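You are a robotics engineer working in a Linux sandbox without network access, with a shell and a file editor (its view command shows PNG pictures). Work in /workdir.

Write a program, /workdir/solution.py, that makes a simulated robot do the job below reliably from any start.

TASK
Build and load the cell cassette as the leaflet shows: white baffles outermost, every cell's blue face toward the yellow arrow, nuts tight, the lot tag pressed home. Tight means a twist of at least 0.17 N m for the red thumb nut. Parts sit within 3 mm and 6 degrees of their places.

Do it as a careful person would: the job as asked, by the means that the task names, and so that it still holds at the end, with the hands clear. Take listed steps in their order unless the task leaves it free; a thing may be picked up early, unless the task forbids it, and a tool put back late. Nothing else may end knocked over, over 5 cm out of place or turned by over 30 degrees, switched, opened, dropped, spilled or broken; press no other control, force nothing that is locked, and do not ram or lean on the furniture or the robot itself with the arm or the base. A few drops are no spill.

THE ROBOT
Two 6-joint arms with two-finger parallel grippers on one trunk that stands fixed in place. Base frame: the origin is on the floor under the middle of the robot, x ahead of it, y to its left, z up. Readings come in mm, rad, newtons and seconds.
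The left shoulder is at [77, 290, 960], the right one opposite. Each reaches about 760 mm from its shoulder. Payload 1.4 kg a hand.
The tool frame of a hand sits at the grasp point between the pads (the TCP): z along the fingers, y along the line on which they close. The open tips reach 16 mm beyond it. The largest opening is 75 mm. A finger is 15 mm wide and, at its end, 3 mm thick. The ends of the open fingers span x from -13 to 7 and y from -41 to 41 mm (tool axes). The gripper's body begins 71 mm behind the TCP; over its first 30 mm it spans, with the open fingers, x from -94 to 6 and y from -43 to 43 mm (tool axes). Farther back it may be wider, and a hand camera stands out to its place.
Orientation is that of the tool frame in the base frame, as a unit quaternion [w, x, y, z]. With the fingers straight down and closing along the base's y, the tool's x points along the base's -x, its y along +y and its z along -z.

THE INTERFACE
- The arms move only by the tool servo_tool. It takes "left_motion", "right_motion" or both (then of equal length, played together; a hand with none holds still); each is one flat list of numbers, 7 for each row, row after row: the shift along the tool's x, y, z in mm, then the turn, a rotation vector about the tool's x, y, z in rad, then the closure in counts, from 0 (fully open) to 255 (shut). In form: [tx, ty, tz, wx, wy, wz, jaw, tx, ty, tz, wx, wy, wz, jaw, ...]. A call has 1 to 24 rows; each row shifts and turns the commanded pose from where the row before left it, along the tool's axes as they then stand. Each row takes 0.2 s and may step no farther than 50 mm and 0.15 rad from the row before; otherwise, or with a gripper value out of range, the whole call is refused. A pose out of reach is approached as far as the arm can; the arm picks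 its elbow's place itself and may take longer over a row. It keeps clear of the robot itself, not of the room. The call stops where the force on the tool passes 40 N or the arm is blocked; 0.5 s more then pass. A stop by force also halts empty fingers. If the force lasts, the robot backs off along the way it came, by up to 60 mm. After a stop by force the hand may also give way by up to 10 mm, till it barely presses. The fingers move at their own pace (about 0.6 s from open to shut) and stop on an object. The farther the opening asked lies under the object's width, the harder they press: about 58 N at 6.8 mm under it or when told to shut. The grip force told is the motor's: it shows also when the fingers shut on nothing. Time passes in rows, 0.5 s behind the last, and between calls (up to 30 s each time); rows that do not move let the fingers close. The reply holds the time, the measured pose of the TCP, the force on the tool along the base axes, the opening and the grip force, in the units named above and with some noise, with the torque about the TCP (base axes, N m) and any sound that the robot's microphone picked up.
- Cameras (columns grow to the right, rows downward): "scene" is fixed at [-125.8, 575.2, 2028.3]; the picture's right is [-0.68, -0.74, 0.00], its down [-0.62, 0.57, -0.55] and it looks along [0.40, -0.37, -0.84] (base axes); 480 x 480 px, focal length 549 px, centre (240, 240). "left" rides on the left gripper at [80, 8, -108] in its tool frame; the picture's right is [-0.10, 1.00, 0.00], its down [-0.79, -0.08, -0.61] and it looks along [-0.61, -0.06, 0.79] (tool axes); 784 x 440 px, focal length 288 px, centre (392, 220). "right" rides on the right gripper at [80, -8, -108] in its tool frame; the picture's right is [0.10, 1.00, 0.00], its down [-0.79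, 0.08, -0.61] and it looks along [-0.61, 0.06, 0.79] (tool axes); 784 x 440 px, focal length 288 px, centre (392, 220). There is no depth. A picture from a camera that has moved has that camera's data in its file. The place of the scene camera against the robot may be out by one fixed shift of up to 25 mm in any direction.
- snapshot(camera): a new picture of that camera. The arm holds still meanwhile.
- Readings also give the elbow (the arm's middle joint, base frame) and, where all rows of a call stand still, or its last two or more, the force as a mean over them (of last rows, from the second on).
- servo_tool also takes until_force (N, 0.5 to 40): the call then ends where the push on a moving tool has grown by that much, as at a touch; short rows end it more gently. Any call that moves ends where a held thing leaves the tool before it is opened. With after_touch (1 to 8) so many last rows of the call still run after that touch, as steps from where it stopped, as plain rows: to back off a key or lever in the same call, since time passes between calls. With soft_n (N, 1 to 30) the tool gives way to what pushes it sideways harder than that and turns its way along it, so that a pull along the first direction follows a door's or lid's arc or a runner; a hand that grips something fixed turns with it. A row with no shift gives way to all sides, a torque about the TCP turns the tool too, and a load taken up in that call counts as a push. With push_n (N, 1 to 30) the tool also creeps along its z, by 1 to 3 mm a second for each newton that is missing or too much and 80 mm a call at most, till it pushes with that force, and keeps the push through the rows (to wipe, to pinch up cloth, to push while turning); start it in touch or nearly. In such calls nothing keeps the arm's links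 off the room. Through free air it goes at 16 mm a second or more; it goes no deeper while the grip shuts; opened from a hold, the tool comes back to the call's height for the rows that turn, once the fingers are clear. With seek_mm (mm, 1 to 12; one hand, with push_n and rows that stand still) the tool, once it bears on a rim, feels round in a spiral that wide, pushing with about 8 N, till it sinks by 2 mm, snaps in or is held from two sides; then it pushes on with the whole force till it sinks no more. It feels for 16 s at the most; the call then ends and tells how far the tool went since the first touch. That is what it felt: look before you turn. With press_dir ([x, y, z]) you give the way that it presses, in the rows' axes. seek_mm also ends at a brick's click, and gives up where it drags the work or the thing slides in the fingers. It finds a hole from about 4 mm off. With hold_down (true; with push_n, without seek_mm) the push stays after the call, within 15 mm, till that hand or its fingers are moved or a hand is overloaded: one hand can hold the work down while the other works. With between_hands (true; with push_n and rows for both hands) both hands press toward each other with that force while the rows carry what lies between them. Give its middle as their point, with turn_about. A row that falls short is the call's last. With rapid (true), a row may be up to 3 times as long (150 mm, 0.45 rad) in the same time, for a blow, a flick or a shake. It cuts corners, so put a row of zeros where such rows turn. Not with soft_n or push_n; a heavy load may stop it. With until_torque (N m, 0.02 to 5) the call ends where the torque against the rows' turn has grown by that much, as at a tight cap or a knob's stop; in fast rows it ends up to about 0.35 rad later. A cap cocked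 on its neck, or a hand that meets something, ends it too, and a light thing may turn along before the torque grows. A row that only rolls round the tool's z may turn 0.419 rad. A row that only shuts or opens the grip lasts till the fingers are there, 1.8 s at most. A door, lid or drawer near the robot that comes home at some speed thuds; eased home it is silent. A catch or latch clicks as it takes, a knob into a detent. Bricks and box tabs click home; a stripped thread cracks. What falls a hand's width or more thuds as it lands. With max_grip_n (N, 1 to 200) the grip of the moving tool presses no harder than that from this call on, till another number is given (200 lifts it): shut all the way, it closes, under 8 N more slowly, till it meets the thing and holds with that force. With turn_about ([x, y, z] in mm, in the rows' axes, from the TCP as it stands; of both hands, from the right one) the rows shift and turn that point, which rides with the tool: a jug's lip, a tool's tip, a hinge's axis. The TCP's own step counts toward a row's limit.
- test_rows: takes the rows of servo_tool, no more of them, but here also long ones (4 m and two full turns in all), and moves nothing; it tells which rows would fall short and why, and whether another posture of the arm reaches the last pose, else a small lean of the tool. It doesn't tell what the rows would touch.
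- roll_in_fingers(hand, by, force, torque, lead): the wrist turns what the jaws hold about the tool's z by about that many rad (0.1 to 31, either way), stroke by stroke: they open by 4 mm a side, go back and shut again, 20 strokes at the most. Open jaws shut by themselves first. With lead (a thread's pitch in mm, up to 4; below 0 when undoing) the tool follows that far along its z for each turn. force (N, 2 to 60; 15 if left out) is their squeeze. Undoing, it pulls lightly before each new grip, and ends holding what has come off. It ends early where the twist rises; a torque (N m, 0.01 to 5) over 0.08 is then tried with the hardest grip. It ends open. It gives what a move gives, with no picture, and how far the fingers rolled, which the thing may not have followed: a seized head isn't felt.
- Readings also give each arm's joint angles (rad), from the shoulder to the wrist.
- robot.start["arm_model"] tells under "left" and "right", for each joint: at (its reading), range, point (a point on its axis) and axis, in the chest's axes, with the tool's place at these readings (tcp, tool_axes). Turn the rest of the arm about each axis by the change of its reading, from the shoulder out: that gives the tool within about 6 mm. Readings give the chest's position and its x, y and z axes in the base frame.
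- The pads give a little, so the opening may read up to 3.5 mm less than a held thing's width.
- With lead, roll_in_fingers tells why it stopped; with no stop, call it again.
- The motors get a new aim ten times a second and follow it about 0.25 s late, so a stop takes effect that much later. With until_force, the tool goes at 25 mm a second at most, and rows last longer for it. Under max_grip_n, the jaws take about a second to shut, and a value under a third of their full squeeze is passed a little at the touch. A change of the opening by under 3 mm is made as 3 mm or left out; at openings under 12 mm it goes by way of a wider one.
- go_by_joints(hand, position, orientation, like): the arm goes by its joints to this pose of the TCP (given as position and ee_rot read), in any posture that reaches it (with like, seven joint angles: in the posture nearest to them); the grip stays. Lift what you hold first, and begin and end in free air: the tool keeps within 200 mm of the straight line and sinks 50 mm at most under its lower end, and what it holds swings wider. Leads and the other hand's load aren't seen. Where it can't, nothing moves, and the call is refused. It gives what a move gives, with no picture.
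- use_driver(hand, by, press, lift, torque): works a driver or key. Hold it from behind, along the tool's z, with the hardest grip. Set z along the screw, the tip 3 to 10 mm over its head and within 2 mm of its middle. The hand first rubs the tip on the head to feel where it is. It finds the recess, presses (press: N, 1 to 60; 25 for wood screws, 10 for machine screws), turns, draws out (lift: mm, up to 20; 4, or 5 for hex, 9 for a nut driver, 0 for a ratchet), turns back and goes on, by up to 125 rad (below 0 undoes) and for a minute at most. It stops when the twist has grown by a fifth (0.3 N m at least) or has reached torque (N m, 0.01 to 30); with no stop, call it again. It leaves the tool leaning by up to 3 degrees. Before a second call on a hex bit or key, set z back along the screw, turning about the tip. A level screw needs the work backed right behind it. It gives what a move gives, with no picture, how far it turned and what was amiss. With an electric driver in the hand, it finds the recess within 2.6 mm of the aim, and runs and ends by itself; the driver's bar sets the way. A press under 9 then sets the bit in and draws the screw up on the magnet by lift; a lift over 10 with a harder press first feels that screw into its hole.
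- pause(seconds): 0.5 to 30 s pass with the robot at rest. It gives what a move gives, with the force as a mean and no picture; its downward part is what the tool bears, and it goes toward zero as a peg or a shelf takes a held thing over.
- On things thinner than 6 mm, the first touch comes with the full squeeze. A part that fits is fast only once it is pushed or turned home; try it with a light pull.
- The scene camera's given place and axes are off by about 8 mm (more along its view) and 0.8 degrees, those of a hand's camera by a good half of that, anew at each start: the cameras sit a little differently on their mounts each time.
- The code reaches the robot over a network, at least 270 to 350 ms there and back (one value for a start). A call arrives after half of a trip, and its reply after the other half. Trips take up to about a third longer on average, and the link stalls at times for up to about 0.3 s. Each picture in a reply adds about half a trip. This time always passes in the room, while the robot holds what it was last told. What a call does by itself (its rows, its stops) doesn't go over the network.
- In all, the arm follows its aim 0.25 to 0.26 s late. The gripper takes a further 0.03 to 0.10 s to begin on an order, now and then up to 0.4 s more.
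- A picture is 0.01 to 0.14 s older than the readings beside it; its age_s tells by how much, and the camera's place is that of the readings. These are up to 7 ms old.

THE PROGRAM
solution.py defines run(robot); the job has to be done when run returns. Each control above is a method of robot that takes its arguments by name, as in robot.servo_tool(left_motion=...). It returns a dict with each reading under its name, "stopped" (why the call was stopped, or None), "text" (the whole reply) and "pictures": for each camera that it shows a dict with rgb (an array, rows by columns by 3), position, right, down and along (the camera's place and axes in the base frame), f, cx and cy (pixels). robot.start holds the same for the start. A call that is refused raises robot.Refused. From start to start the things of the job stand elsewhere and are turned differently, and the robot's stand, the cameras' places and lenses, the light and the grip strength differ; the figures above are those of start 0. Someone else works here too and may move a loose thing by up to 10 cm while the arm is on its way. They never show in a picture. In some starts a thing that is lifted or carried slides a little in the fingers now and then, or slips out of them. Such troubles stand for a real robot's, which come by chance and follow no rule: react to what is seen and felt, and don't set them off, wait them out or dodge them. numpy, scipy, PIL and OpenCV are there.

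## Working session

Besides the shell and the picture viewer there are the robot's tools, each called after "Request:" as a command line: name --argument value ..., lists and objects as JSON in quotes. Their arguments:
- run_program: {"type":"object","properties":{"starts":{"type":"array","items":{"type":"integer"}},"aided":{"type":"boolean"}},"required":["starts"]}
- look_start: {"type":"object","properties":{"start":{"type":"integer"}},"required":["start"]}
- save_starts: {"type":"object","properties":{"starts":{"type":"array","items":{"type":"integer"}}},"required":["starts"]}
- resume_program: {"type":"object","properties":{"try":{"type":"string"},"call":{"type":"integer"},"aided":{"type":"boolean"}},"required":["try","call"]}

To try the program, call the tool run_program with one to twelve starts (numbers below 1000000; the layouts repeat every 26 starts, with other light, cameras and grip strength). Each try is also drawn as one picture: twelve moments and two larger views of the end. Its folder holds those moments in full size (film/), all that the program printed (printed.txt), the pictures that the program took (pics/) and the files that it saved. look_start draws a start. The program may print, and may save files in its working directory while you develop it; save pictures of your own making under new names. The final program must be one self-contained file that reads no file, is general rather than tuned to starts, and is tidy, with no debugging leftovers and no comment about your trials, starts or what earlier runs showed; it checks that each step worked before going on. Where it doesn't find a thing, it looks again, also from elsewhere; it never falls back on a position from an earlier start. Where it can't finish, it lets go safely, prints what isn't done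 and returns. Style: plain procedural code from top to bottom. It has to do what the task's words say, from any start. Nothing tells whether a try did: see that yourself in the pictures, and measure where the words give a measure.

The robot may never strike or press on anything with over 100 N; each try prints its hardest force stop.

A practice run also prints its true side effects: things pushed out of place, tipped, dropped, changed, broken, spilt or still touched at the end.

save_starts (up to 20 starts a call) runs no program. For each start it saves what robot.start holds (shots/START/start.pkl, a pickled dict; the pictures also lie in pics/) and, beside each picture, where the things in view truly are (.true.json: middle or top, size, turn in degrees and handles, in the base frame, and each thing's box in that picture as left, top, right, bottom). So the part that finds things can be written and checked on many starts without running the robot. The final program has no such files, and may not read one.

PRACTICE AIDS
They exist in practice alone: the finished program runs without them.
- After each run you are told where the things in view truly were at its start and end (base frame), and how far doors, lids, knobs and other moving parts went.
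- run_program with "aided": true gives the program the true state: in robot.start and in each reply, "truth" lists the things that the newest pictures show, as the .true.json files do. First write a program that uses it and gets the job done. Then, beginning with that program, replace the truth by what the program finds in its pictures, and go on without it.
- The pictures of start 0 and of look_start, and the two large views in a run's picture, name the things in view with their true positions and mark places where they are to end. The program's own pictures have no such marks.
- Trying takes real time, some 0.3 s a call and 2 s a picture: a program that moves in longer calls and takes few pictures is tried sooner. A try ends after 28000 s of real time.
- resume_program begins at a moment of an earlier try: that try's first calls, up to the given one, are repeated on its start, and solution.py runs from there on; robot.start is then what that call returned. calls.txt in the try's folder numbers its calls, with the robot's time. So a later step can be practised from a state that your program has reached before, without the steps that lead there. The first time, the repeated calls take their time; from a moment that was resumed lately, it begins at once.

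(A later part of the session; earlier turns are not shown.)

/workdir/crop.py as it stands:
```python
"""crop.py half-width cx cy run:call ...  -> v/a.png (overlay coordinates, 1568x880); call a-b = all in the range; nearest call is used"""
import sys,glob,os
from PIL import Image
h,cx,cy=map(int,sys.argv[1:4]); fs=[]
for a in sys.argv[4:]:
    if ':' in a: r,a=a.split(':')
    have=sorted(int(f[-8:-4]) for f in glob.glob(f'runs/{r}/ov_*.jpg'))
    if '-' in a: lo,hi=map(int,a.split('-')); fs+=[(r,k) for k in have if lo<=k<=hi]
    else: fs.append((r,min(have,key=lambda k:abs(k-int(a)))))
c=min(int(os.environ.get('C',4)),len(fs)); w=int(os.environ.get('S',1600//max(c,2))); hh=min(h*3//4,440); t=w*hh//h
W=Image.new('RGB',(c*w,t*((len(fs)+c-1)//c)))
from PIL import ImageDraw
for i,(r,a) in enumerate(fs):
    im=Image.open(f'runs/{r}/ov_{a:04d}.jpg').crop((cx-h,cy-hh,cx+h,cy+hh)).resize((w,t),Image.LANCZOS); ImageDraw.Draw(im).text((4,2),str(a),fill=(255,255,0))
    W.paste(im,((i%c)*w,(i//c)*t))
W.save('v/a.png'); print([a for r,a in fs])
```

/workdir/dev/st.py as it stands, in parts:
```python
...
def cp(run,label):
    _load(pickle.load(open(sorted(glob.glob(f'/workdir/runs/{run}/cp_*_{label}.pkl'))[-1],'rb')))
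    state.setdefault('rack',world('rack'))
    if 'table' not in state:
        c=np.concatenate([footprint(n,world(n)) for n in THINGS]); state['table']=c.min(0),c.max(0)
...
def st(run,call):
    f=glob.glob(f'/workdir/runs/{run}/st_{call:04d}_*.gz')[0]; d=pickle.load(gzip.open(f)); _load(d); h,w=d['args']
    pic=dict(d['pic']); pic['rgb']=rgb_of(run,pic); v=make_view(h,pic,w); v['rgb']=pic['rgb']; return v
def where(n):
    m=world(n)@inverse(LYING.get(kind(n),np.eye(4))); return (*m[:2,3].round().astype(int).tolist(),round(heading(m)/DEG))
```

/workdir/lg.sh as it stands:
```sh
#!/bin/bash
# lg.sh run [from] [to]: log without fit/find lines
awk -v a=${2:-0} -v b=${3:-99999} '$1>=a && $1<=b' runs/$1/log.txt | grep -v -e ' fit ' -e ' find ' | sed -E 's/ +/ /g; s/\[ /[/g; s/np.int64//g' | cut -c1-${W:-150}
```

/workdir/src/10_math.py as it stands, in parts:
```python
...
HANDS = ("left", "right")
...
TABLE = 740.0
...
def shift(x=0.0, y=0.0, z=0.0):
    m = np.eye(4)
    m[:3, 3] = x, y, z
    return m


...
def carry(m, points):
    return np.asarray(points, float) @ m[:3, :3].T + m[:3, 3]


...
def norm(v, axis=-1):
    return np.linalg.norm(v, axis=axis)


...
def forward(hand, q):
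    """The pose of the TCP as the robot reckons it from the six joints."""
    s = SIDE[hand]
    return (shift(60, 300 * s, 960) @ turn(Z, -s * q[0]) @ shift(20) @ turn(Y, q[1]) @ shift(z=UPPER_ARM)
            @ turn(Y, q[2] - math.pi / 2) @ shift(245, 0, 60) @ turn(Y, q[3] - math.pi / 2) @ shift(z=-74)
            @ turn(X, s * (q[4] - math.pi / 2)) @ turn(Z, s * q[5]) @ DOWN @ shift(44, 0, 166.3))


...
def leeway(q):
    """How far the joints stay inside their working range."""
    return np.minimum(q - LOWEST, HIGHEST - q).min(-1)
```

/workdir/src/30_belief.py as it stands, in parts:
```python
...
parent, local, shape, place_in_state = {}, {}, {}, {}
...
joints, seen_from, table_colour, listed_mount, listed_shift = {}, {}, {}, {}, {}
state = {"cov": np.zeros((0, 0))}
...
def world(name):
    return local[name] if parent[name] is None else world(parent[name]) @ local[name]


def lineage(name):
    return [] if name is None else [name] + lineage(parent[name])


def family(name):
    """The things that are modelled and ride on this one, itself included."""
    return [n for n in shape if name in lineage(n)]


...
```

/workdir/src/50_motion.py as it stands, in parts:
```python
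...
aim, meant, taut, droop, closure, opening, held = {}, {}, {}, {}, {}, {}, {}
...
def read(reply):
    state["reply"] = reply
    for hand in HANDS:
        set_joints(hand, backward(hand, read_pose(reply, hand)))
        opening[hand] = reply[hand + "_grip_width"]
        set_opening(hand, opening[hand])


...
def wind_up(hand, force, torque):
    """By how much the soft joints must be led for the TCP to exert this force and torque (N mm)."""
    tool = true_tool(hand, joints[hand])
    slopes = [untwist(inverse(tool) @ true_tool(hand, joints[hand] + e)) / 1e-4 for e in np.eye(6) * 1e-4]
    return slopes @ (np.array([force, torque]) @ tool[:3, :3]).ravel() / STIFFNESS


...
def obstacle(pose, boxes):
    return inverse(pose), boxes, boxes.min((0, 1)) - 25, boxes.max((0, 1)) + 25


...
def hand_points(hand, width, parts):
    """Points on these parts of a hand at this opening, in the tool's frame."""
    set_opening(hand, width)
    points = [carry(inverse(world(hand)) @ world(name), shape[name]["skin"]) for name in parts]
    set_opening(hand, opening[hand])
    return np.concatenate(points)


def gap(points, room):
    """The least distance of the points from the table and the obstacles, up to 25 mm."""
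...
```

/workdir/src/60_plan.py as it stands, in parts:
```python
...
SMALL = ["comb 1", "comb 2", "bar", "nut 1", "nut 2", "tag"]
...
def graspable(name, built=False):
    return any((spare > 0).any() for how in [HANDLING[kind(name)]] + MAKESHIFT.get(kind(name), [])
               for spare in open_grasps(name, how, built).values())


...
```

```bash
cd /workdir && W=230 ./lg.sh 027_start18 173 226 | grep -e arrive -e TEXT | head -24; python - <<'E'
exec(open('/workdir/dev/st.py').read())
for c in (179,183,218,233):
    v=st('027_start18',c); h='left'; print(c,joints[h].round(3),leeway(joints[h]).round(3),'droop',(droop[h]*1000).round(),'meant-q',((meant[h]-joints[h])*1000).round(), world(h)[:3,3].round())
E
```

```text
176 422.9 arrive left [2.38 -2.02 -2.26 5.09 2.58 5.72]
177 425.4 arrive left [2.17 -0.62 -1.36 -1.29 8.9 5.16]
178 427.9 arrive left [2.02 0.24 0.32 -2.31 6.43 1.36]
180 431.6 arrive left [1.33 -0.25 1.25 0.68 0.71 0.45]
181 434.2 arrive left [1.04 0.08 -0.83 -2.71 4.62 3.32]
182 436.7 arrive left [1.5 2.11 2.66 -2.33 4.49 -2.9 ]
184 440.5 arrive left [3.65 1.7 3.07 -5.43 8.73 2.05]
185 442.9 arrive left [1.59 1.3 -0.33 -4.95 12.6 3.99]
186 445.4 arrive left [4.16 0. 3.58 -2.46 4.41 5.48]
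211 496.7 arrive left [5.8 2.4 5.28 -10.54 11.77 5.46]
212 499.1 arrive left [3.07 1.31 -0.8 -6.62 11.78 4.49]
213 501.6 arrive left [1.63 0.48 0.94 -5.17 5.97 2.09]
215 505.4 arrive left [3.24 0.26 4.43 -1.95 2.23 -0.72]
216 508.0 arrive left [2.72 2.29 1.3 -7.8 8.5 0.67]
217 510.5 arrive left [2.83 1.93 -0.28 -6.34 10.47 -1.75]
219 514.0 arrive left [3.06 1.23 0.62 -1.86 8.06 7.15]
220 516.4 arrive left [3.82 2.36 2.03 -7.22 6.16 2.27]
221 518.9 arrive left [2.73 1.62 0.44 -1.42 8.07 0.87]
226 526.7 arrive left [3.13 0.61 0.62 -1.87 2.49 1.85]
179 [0.59 0.94 0.77 1.01 1.85 0.48] 0.35 droop [  1. -25.  25. -18.   9.   2.] meant-q [ 2.  5. -7. 11. -0.  2.] [531.  17. 908.]
183 [0.59 0.94 0.77 1.02 1.85 0.48] 0.345 droop [  0. -25.  25. -25.   8.   2.] meant-q [-3.  0.  9. -5. -0. -0.] [529.  15. 909.]
218 [0.59 0.95 0.77 1.   1.85 0.48] 0.345 droop [ -0. -25.  25. -22.  10.   5.] meant-q [-1. -3.  6. 10. -0.  3.] [532.  15. 907.]
233 [0.59 0.95 0.74 1.02 1.85 0.48] 0.324 droop [ -1. -25.  25. -25.   8.   1.] meant-q [  2. -10.  33. -13.   1.  -1.] [532.  15. 910.]
```

```bash
cd /workdir && W=170 ./lg.sh 027_start17 0 140 | grep -v -e arrive -e course | head -70
```

```text
20 63.4 blue [0.84 0.76 0.83 0.91 0.86 0.83 0.81 0. 0. 0. 0. 0. 0. 0. 0. 0. 0. 0. ]
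20 63.4 CHECKPOINT survey wall 239 cpu 43
22 78.9 SOUGHT tag False
24 85.0 SOUGHT tag True
24 85.0 STOPOVER tag left [280.34 96.78]
30 98.0 at grasp tag [-0.75 -0.23 -0.34 0.24 0.08 0.06]
31 99.4 shut 15.6
33 101.4 in hand [-0.26 0.04 -0.17 -0.04 0.15 0.09]
45 126.1 CHECKPOINT tag wall 316 cpu 51
47 132.8 SOUGHT tag True
47 132.8 TRANSFER tag left [-141.3 -55.3 16. ] [0.08 0.61 -0.79]
53 149.9 at grasp tag [-0.28 0.14 -1.05 0.04 0.04 0.02]
54 151.3 shut 15.4
56 153.3 in hand [0.9 0.02 0.96 -0.03 0.06 0.02]
61 168.5 side view tag True 356.42 [-0.02 -0.01 -0.06 -0.01 0.02 -0.03]
65 177.1 hover tag [-4.79 1.22 10.79]
69 186.1 hover tag [-1.23 -0.73 11.67]
73 194.7 hover tag [0.17 1.23 15.12]
78 202.1 side view tag None 367.56 [0.07 -0.04 -0.08 0.01 0.01 -0.03]
78 202.1 down tag [0.18 1.6 10.2 ] [-2.5, 1.8, 3.0]
79 208.4 jiggled tag [0.26 1.73 10.39]
84 213.7 side view tag False 365.55 [0.01 -0.01 -0. 0.01 0. -0. ]
84 213.7 down tag [1.06 2.3 10. ] [-1.3, 1.4, 3.0]
86 222.2 jiggled tag [-1.69 -0.48 9.63]
90 224.6 side view tag True 364.41 [1.29 -0.02 -0.86 0.03 0.02 -0.01]
90 224.6 down tag [-0.25 -0.38 8.95] [-2.1, 2.7, 3.0]
92 236.4 jiggled tag [-0.77 0.21 7.55]
96 238.8 side view tag None 364.97 [0.05 -0.02 -0.04 0.01 0.02 -0.01]
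96 238.8 down tag [-0.95 -0.03 8. ] [-2.0, 2.2, 1.2]
99 245.2 TEXT servo_tool heard: snap | stopped in row 9 (left hand): the arm was blocked; the commanded pose is now the measured one
99 248.3 TROUBLE stopped in row 9 (left hand): the arm was blocked; the commanded pose is now the measured one
100 251.5 CHECKPOINT tag wall 507 cpu 70
100 251.5 TRANSFER tag left [-141.3 -55.3 16. ] [-0.02 -0.72 -0.69]
103 253.7 side view tag True 363.23 [-0.05 -0.04 -0.07 0.01 -0.02 -0.01]
107 263.7 SOUGHT nut 1 False
107 263.7 SOUGHT nut 2 False
107 263.7 hover tag [-2.75 -0.42 1.12]
111 274.5 SOUGHT nut 1 False
111 274.5 SOUGHT nut 2 False
111 274.5 hover tag [-3.22 -0.17 1.44]
115 286.2 SOUGHT nut 1 False
115 286.2 SOUGHT nut 2 False
115 286.2 hover tag [-2.49 -0.49 1.45]
117 291.1 SOUGHT base False
117 291.1 POOR HOLD tag
117 291.1 TROUBLE base is not where it was
118 298.6 CHECKPOINT tag wall 600 cpu 85
119 298.6 TEXT servo_tool heard: pop
120 304.1 SOUGHT base False
122 313.0 SOUGHT base True
122 313.0 CHECKPOINT tag wall 627 cpu 93
133 335.5 CHECKPOINT tag wall 654 cpu 96
135 341.2 SOUGHT tag False
137 349.3 SOUGHT tag False
140 359.4 SOUGHT tag False
```

```bash
cd /workdir && grep -H 'heard' runs/02[4-7]*/log.txt | sed -E 's#runs/##; s#/log.txt##' | cut -c1-150; echo; grep -c -H 'press 28' runs/027*/log.txt | tr '\n' ' '; echo; for s in 1 2 18; do W=120 ./lg.sh 027_start$s | grep -e ' press ' -e PRESSED -e pushed -e 'down tag' | head -22; echo; done
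```

```text
026_start0:94 226.9 TEXT servo_tool heard: snap | stopped in row 5 (left hand): the force on the tool passed its limit at 40 N (the readings are from 
026_start4:99 248.4 TEXT servo_tool heard: snap
026_start7:305 653.5 TEXT servo_tool heard: snap
027_start0:103 262.6 TEXT servo_tool heard: snap
027_start1:90 218.7 TEXT servo_tool heard: snap
027_start16:64 230.9 TEXT servo_tool heard: thud | stopped in row 12 (left hand): the held thing left the tool; the commanded pose is now the measured
027_start17:99 245.2 TEXT servo_tool heard: snap | stopped in row 9 (left hand): the arm was blocked; the commanded pose is now the measured one
027_start17:119 298.6 TEXT servo_tool heard: pop
027_start18:150 362.5 TEXT servo_tool heard: snap
027_start18:158 377.3 TEXT servo_tool heard: thud
027_start3:167 407.4 TEXT servo_tool heard: snap
027_start4:109 284.0 TEXT servo_tool heard: snap

runs/027_start0/log.txt:2 runs/027_start1/log.txt:2 runs/027_start15/log.txt:0 runs/027_start16/log.txt:0 runs/027_start17/log.txt:0 runs/027_start18/log.txt:2 runs/027_start19/log.txt:0 runs/027_start2/log.txt:0 runs/027_start3/log.txt:2 runs/027_start4/log.txt:2 runs/027_start6/log.txt:0 runs/027_start7/log.txt:0 
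68 172.6 down tag [0.34 0.28 7.19] [-1.2, 1.8, 4.3]
76 187.1 pushed (8, 16) [0.14 0.33 1.98]
91 221.7 press 11.2 [-1.2 -0.61 2.92] [0.9, 0.1, 12.1]
93 224.8 press 21.0 [-0.5 -1.08 5.5 ] [0.2, 0.6, 21.4]
95 227.7 press 28 [2.71 -3.77 9.02] [-0.8, 1.4, 27.4]
97 230.3 press 28 [3.32 -4.3 10.6 ] [-0.8, 2.3, 28.9]
99 233.6 press 11.2 [-0.9 -0.17 4.33] [-0.9, 0.4, 12.2]
101 236.7 press 0 [-1.37 1.07 2. ] [0.6, 0.1, -2.2]
105 240.3 PRESSED True [[0.05 0.04 -0.18]]

76 203.3 down tag [2.63 -0.57 10.18] [0.1, 0.5, 1.4]
81 213.0 down tag [4.91 -0.07 10.27] [-1.3, 1.3, 0.7]
87 224.9 down tag [1.27 0.93 9.93] [-1.1, 2.5, 2.9]
93 238.9 down tag [3.63 3.47 10.22] [-1.8, 1.2, 0.2]
107 264.3 down tag [2.61 0.06 10.37] [-0.5, 0.4, 0.5]
112 274.1 down tag [4. 1.74 10.45] [-1.9, 1.6, 1.4]
118 286.1 down tag [1.26 0.74 10.24] [-2.2, 1.9, 1.9]
124 300.2 down tag [-0.45 -0.01 9.59] [-4.1, 2.2, 2.3]
143 337.0 down tag [-0.46 -0.03 9.49] [-0.2, 0.8, 0.9]
148 347.0 down tag [-0.35 -0.01 9.64] [0.2, 2.0, 1.6]
153 358.8 down tag [4.91 3.21 10.46] [-0.5, 0.1, 1.2]
159 372.7 down tag [1.56 3.36 10.42] [-2.0, 0.3, 1.1]
176 405.0 down tag [-0.28 -0.01 9.28] [-3.4, 2.2, 1.6]
181 414.6 down tag [3.63 2.27 10.35] [-1.3, 0.9, 1.7]
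187 426.7 down tag [2.65 2.18 10.65] [0.8, 0.4, 0.0]
193 440.6 down tag [3.85 3.57 10.31] [0.6, 0.1, 1.0]

78 218.0 down tag [-1.63 -2.17 9.09] [-1.2, 0.5, 0.6]
83 226.6 down tag [-1.94 -3.16 9.17] [-2.2, 0.0, 1.3]
89 239.4 down tag [0.77 0.28 8.47] [-3.2, -0.7, 1.5]
97 252.8 pushed (8, 16) [0.62 0.27 5.21]
105 267.3 pushed (16, 22) [0.65 0.22 3.64]
123 313.5 press 11.2 [0.2 0.77 3.71] [1.0, -0.5, 12.5]
125 316.9 press 21.0 [0.52 1.83 7.91] [0.7, -0.6, 21.8]
127 320.0 press 28 [1.43 3.94 12.36] [0.0, -1.0, 27.0]
129 322.6 press 28 [2.06 4.1 14.18] [-2.0, -0.1, 27.5]
131 326.4 press 11.2 [0.2 0.87 5.07] [0.3, 0.9, 11.3]
133 330.1 press 0 [-0.18 0.12 0.57] [1.0, -0.2, 0.1]
138 341.3 PRESSED True [[0.22 0.08 4.58]]
147 359.2 press 13.2 [-0.88 0.52 5.4 ] [-0.9, -0.6, 14.2]
149 362.5 press 24.75 [-0.51 2.66 10.42] [0.9, -0.7, 23.8]
151 366.2 press 33 [0.65 0.02 5.85] [-2.3, -1.5, 4.9]
153 368.8 press 33 [2.7 0.11 4.02] [0.3, 0.7, 0.7]
155 372.9 press 13.2 [-4.5 -15.62 -34.48] [-0.1, 1.6, -3.8]
157 377.3 press 0 [-17.07 -37.21 -115.38] [0.6, 2.0, -6.1]
161 382.4 PRESSED True [[-0.21 -0.1 -1.28]]
```

```bash
cd /workdir && ls runs/027_start18 | grep -v -e '^ov_' -e '^st_' -e '^cp_'; sed -n '146,160p' runs/027_start18/calls.txt | cut -c1-220; python - <<'E'
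exec(open('/workdir/dev/st.py').read())
v=st('027_start18',143); 
for h in HANDS: print(h,joints[h].round(2),world(h)[:3,3].round(), world(h)[:3,2].round(2))
print(state['reply']['text'])
h='right' if world('right')[2,3]<world('left')[2,3] else 'left'
for f in (13,25,33):
    w=wind_up(h,(0,0,-f),(0,0,0)); q=joints[h]+w; print(f,w.round(2),q.round(2),leeway(q).round(2),forward(h,q)[:3,3].round())
E
```

```text
calls.txt
film
film.png
log.txt
pics
printed.txt
solution.py
146 358.1 s servo_tool
147 359.2 s servo_tool
148 361.5 s servo_tool
149 362.5 s servo_tool
150 364.6 s servo_tool
151 366.2 s servo_tool
152 367.7 s servo_tool
153 368.8 s servo_tool
154 371.8 s servo_tool
155 372.9 s servo_tool
156 376.2 s servo_tool
157 377.3 s servo_tool
158 378.8 s servo_tool
159 382.4 s servo_tool
160 382.8 s snapshot
left [0.92 0.46 1.75 0.61 1.96 0.74] [338. -11. 861.] [ 0.5  -0.04 -0.87]
right [ 0.19  0.88  1.23  0.92  1.36 -1.47] [ 542. -217.  801.] [-0.02  0.19 -0.98]
time_s: 350.8
left_position: [338.4, -8.9, 859.8]
left_ee_rot: [0.247, 0.056, 0.967, 0.013]
left_ft_force: [-0.1, 0.3, 1.6]
left_moment: [0.0, 0.0, -0.04]
left_grip_width: 30.4
left_gripper_force: 0.1
left_joint angles: [0.923, 0.463, 0.0, 1.754, 0.606, 1.962, 0.744]
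left_elbow: [143.0, 189.9, 1195.9]
right_position: [541.0, -217.3, 806.9]
right_ee_rot: [-0.107, 0.737, -0.665, -0.051]
right_ft_force: [-0.5, 0.3, 1.0]
right_moment: [0.0, -0.04, -0.02]
right_grip_width: 30.4
right_gripper_force: 0.1
right_joint angles: [0.187, 0.887, 0.0, 1.229, 0.916, 1.36, -1.475]
right_elbow: [281.0, -257.9, 1127.1]
right joints allow a turn about the tool's z of: [3.665, -0.524]
chest position: [0.0, -0.0, 959.9]
chest axes: [[1.0, 0.0, 0.0], [0.0, 1.0, 0.0], [0.0, 0.0, 1.0]]
13 [ 0.    0.07  0.04  0.   -0.02  0.  ] [ 0.19  0.96  1.27  0.92  1.34 -1.47] 0.45 [ 515. -219.  764.]
25 [ 0.    0.14  0.08  0.   -0.03  0.  ] [ 0.19  1.02  1.31  0.92  1.33 -1.47] 0.45 [ 488. -222.  728.]
33 [ 0.    0.18  0.1   0.   -0.04  0.  ] [ 0.19  1.07  1.33  0.92  1.32 -1.47] 0.45 [ 468. -224.  706.]
```

```bash
cd /workdir && export OMP_NUM_THREADS=1 OPENBLAS_NUM_THREADS=1 && cat > /tmp/a.py <<'E'
exec(open('/workdir/dev/st.py').read())
runs={s:(f'027_start{s}' if s in (0,1,2,3,4,6,7,15,16,17,18,19) else f'015_start{s}') for s in range(20)}
for s,r in runs.items():
    cp(r,'survey'); o=[]
    for n in SMALL:
        if not graspable(n):
            p=world(n)[:2,3]; o.append(f"{n}{where(n)} r={min(norm(p-(60,300*k)) for k in(1,-1)):.0f}")
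    print(s,'base',where('base'),'rack',where('rack'),'stand',where('stand'),'|',' ; '.join(o),'| table',np.ravel(state['table']).round().astype(int),flush=True)
E
time python /tmp/a.py
```

```text
0 base (484, 55, -96) rack (521, -236, 1) stand (470, 399, 87) |  | table [ 272 -333  663  533]
1 base (460, -40, -88) rack (486, -292, 8) stand (489, 295, -85) |  | table [ 292 -375  599  416]
2 base (499, 55, 97) rack (534, -239, 4) stand (535, 387, 95) |  | table [ 317 -316  676  438]
3 base (477, 60, -79) rack (545, -208, -7) stand (621, 465, -92) |  | table [ 298 -290  706  512]
4 base (491, 118, -92) rack (550, -158, -18) stand (508, 463, 93) | nut 2(683, 83, 46) r=659 | table [ 328 -257  700  565]
5 base (486, -21, -80) rack (468, -285, 11) stand (540, 329, -88) |  | table [ 311 -374  770  503]
6 base (420, -44, -108) rack (453, -309, 13) stand (450, 344, 76) |  | table [ 231 -400  569  408]
7 base (443, 88, -84) rack (502, -195, -7) stand (537, 458, 95) |  | table [ 267 -277  624  509]
8 base (488, 30, 89) rack (434, -259, 16) stand (576, 408, -109) | comb 2(658, 95, -99) r=632 ; tag(326, 177, -92) r=290 | table [ 312 -355  687  477]
9 base (496, 36, -91) rack (523, -260, 16) stand (635, 403, -96) |  | table [ 340 -357  746  456]
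10 base (559, 67, 83) rack (544, -212, 14) stand (562, 411, 67) |  | table [ 335 -310  661  485]
11 base (534, -78, -76) rack (509, -363, -11) stand (587, 289, 104) | nut 1(750, -269, 59) r=691 | table [ 315 -451  768  420]
12 base (499, 122, 71) rack (509, -155, 2) stand (543, 459, -63) |  | table [ 275 -235  637  537]
13 base (451, 109, -89) rack (517, -204, 0) stand (495, 454, 102) | comb 2(631, 162, -93) r=587 | table [ 268 -275  647  607]
14 base (609, -40, 2) rack (545, -366, 18) stand (562, 237, -90) | tag(748, 141, -21) r=699 | table [ 365 -464  757  413]
15 base (552, 149, -72) rack (555, -153, -2) stand (506, 451, -83) |  | table [ 350 -297  672  610]
16 base (589, -22, 85) rack (542, -339, -143) stand (675, 263, -76) |  | table [ 355 -457  767  434]
17 base (485, 84, 91) rack (469, -174, -1) stand (498, 420, 108) |  | table [ 270 -245  648  489]
18 base (509, -66, 81) rack (397, -359, 22) stand (546, 313, 121) |  | table [ 274 -462  711  395]
19 base (536, -70, -88) rack (509, -317, 8) stand (517, 321, -68) |  | table [ 337 -401  685  437]
real	0m49.464s
user	0m49.131s
sys	0m0.111s
```

```bash
cd /workdir && python - <<'E'
import cv2,json,numpy as np
ims=[]
for s in (10,16,19,11,14,20,21,22,23,24,25,8):
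    im=cv2.imread(f'shots/{s}/pics/000_scene.png'); j=json.load(open(f'shots/{s}/pics/000_scene.json'))
    xs=np.arange(950,100,-2.6); ys=np.arange(760,-760,-2.9)
    P=np.stack(list(np.meshgrid(xs,ys,indexing='ij'))+[np.full((len(xs),len(ys)),740.)],-1)-np.array(j['position'])
    c=P@np.array([j['right'],j['down'],j['along']]).T
    f=j.get('f') or j.get('focal_px'); uv=(c[...,:2]/c[...,2:]*f+[j['cx'],j['cy']]).astype(np.float32)
    o=cv2.remap(im,uv,None,cv2.INTER_CUBIC)
    for x in (200,400,600,800): cv2.putText(o,str(x),(0,int((950-x)/2.6)+4),0,.35,(0,0,255))
    for y in (-600,-300,0,300,600): cv2.putText(o,str(y),(int((760-y)/2.9)-8,322),0,.35,(0,0,255))
    cv2.putText(o,str(s),(30,22),0,.7,(0,255,255),2); ims.append(o)
cv2.imwrite('v/a.png',np.vstack([np.hstack(ims[i:i+3]) for i in range(0,12,3)]))
E
```

```text
(no output)
```

View /workdir/v/a.png

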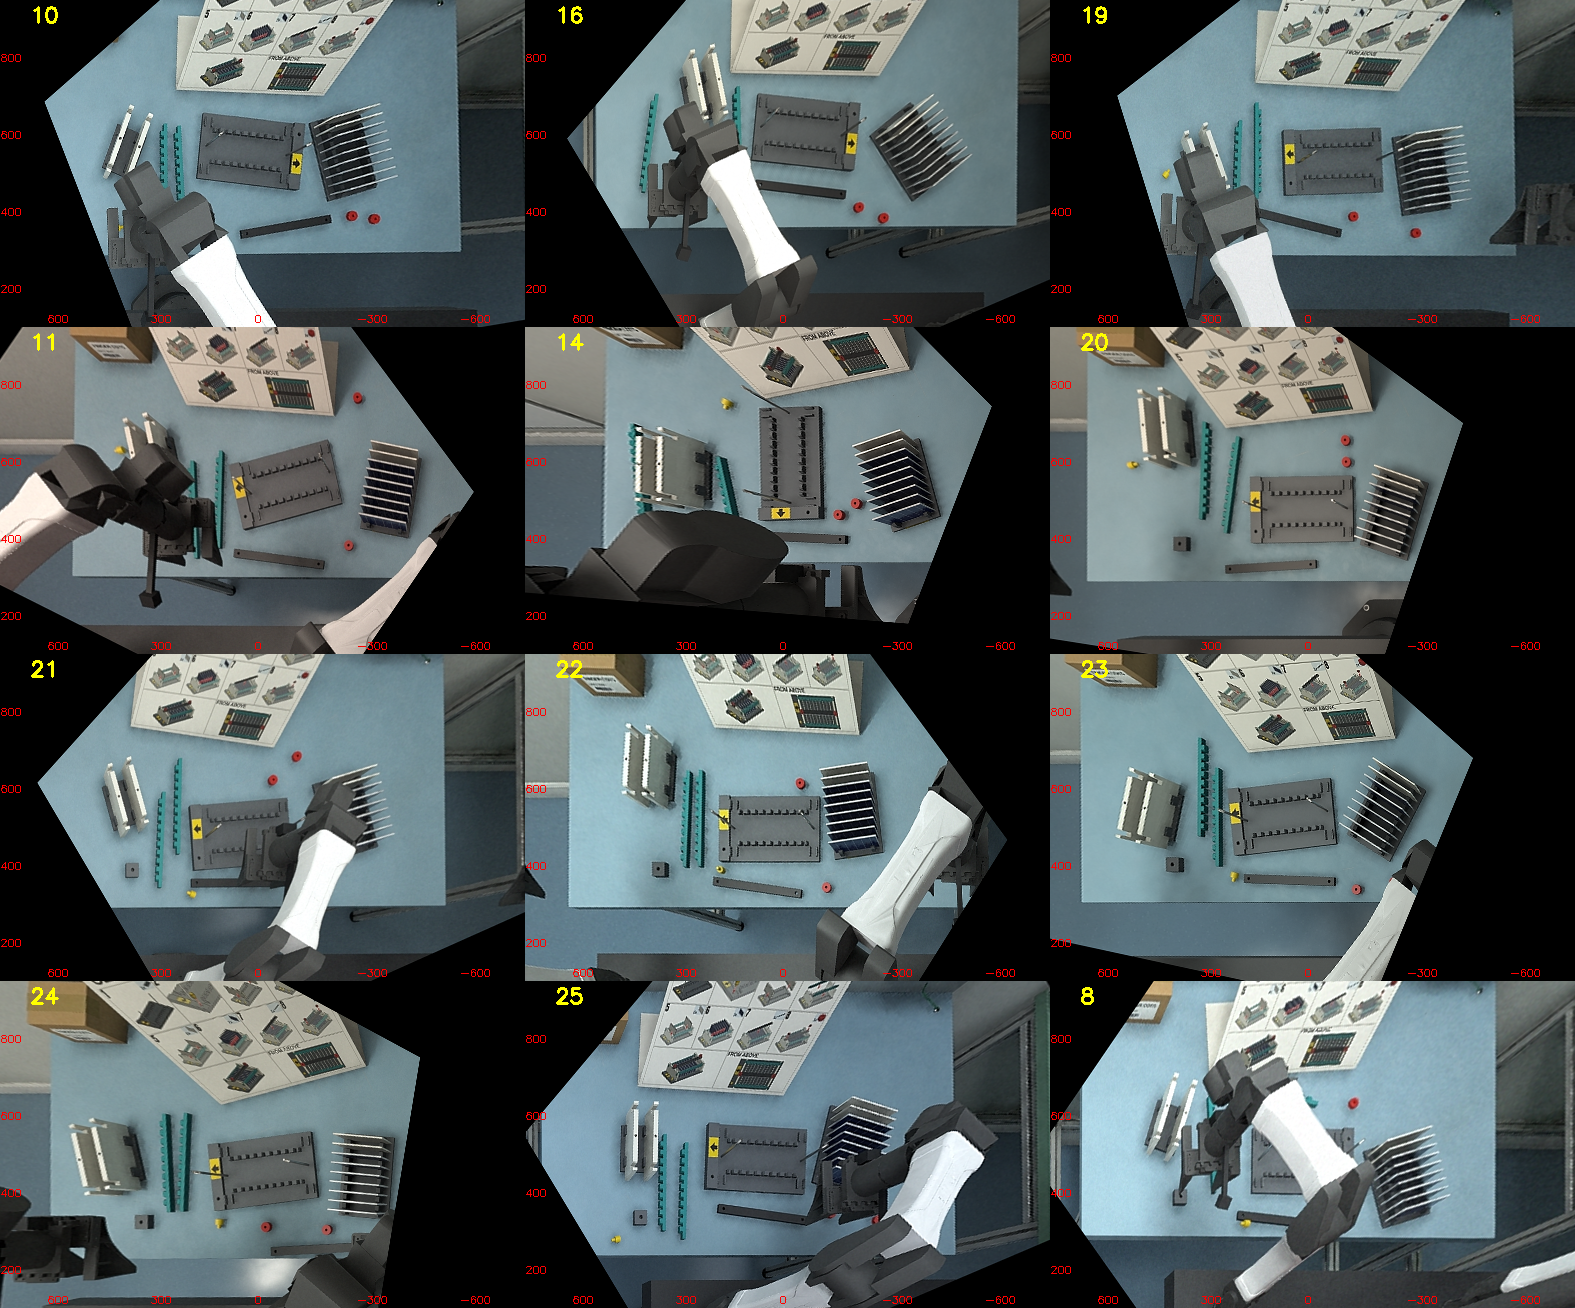

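```bash
cd /workdir && export OMP_NUM_THREADS=1 OPENBLAS_NUM_THREADS=1 && python - <<'E'
import json
j=json.load(open('shots/10/pics/000_scene.true.json')); T=j if isinstance(j,list) else j.get('things',j)
print([t['name'] for t in T][:20] if isinstance(T,list) else list(T))
E
W=120 ./lg.sh 027_start3 | grep -e 'at grasp nut' | head -8; python - <<'E'
exec(open('/workdir/dev/st.py').read())
import re
L=[l for l in open('runs/027_start3/log.txt') if 'at grasp nut' in l]
have=sorted(int(f.split('_')[-2]) for f in glob.glob('runs/027_start3/st_*'))
for l in L[::3]:
    c=int(l.split()[0]); k=max(h for h in have if h<c); v=st('027_start3',k); h=v['hand']
    print(k,h,joints[h].round(2),leeway(joints[h]).round(2),'droop',(droop[h]*1000).round(),world(h)[:3,3].round(),world(h)[:3,2].round(2), 'elbow',state['reply'][h+'_elbow'])
    k=min([h for h in have if h>c] or [k]); v=st('027_start3',k); print('   after',k,(droop[h]*1000).round())
E
```

```text
['cassette base', 'end plate', 'side comb', 'end plate', 'side comb', 'baffle plate', 'half-cut solar cell', 'half-cut solar cell', 'half-cut solar cell', 'half-cut solar cell', 'half-cut solar cell', 'half-cut solar cell', 'half-cut solar cell', 'baffle plate', 'locking bar', 'red thumb nut']
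327 765.0 at grasp nut 1 [-0.28 0.92 -6.54 -0.04 0.14 0.1 ]
328 766.5 at grasp nut 1 [-0.18 0.95 -6.44 -0.04 0.14 0.1 ]
329 768.0 at grasp nut 1 [-0.29 0.92 -6.34 0.03 0.23 0.1 ]
339 798.5 at grasp nut 1 [-0.25 -0.17 -6.23 -0.09 0.04 -0.05]
340 800.0 at grasp nut 1 [-0.26 -0.18 -6.16 -0.19 0.09 -0.05]
341 801.5 at grasp nut 1 [-0.45 -0.29 -6.04 -0.14 0.18 -0.11]
351 836.8 at grasp nut 2 [-5.96 -2.69 -19.05 0.69 -1.33 -0.29]
352 838.2 at grasp nut 2 [-6.25 -3.57 -18.12 1.49 -1.19 0.19]
326 right [-0.04  0.55  2.04  0.61  1.6   1.36] 0.56 droop [-2. -5. -1.  4. -2.  1.] [ 371. -269.  778.] [-0.   -0.01 -1.  ] elbow [218.1, -305.1, 1184.9]
   after 334 [-5. -5.  8. -2. -4. -4.]
338 right [-0.02  0.58  1.98  0.64  1.6   1.12] 0.76 droop [-2. -8.  6.  0. -3. -2.] [ 372. -271.  779.] [-0.01 -0.   -1.  ] elbow [225.1, -303.0, 1180.9]
   after 347 [ 1. -5.  1. -2. -5. -5.]
350 right [ 0.35  0.69  1.78  0.73  1.59 -0.38] 0.67 droop [ 1. -7.  4. -3. -2. -2.] [ 383. -205.  779.] [-0.  0. -1.] elbow [236.9, -235.1, 1162.9]
   after 359 [ 0. -1. -1.  7.  1.  3.]
362 right [0.05 0.5  2.09 0.58 1.78 1.46] 0.46 droop [-0. -3. -0.  4. -1.  0.] [ 368. -269.  778.] [ 0.03 -0.18 -0.98] elbow [207.0, -292.1, 1191.0]
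   after 370 [-1. -7. -1. -2.  2. -4.]
374 right [0.11 0.64 1.87 0.69 1.61 0.2 ] 0.71 droop [-1. -8.  5. -1. -1. -2.] [ 372. -268.  780.] [ 0.   -0.01 -1.  ] elbow [236.8, -281.0, 1170.9]
   after 382 [-0. -5.  1.  7. -4. -3.]
386 right [0.16 0.62 1.9  0.68 1.6  1.26] 0.66 droop [-0. -4.  7.  2. -3. -2.] [ 384. -210.  780.] [-0.   -0.01 -1.  ] elbow [232.1, -272.8, 1173.9]
   after 394 [-3. -3. -2.  7. -5. -5.]
398 right [-0.04  0.54  2.05  0.62  1.6   1.36] 0.56 droop [ 0. -9.  1.  3. -2. -1.] [ 370. -273.  780.] [-0. -0. -1.] elbow [216.0, -306.1, 1186.1]
   after 404 [  1.  17.  12. -25.   2.   3.]
421 right [0.22 0.7  1.76 0.74 1.6  0.53] 0.66 droop [-1. -5. -1.  6. -2. -1.] [ 384. -210.  779.] [-0.01 -0.01 -1.  ] elbow [245.9, -257.9, 1162.0]
   after 429 [-1. -6.  6.  3. -4. -1.]
432 right [0.23 0.7  1.76 0.75 1.6  0.54] 0.65 droop [-0. -6.  4.  4. -2. -1.] [ 383. -210.  779.] [-0.01 -0.01 -1.  ] elbow [245.1, -257.0, 1162.0]
   after 440 [-1. -8. -2.  9. -4. -0.]
443 right [ 0.42  0.61  1.92  0.68  1.59 -1.1 ] 0.72 droop [-2. -9.  2.  6. -3. -2.] [ 382. -206.  780.] [-0.01 -0.   -1.  ] elbow [217.0, -231.0, 1175.9]
   after 449 [ -3.  15.  12. -25.  -0.  -6.]
```

```bash
cd /workdir && export OMP_NUM_THREADS=1 OPENBLAS_NUM_THREADS=1 && python - <<'E'
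exec(open('/workdir/dev/st.py').read())
for k in (326,338,350,362,374):
    v=st('027_start3',k); h=v['hand']; tool=shift(z=-22+6)@world(h)
    print(k,[ (n,where(n)) for n in ('nut 1','nut 2','bar','rack','base')] if k==326 else '')
    for part in family(h):
        p=carry(tool,hand_points(h,39,[part]))
        g=[(round(gap(p,[obstacle(world(n),shape[n]['boxes'])])),n) for n in shape if h not in lineage(n)]
        if min(g)[0]<9 and min(g)[0]<p[:,2].min()-TABLE-.5: print('   ',part,min(g))
E
C=3 python crop.py 500 784 440 027_start3:326 334 350
```

```text
326 [('nut 1', (373, -267, -121)), ('nut 2', (385, -207, -15)), ('bar', (318, 347, 95)), ('rack', (542, -209, -7)), ('base', (419, 52, -105))]
    right finger a (6, 'nut 1')
    right finger b (2, 'nut 1')
338 
    right finger a (6, 'nut 1')
    right finger b (3, 'nut 1')
350 
    right finger a (2, 'nut 2')
    right finger b (6, 'nut 2')
    right heel a (0, 'cell 1')
362 
    right finger a (7, 'nut 1')
    right finger b (2, 'nut 1')
374 
    right finger a (4, 'nut 1')
    right finger b (5, 'nut 1')
    right heel b (0, 'cell 1')
[326, 334, 350]
```

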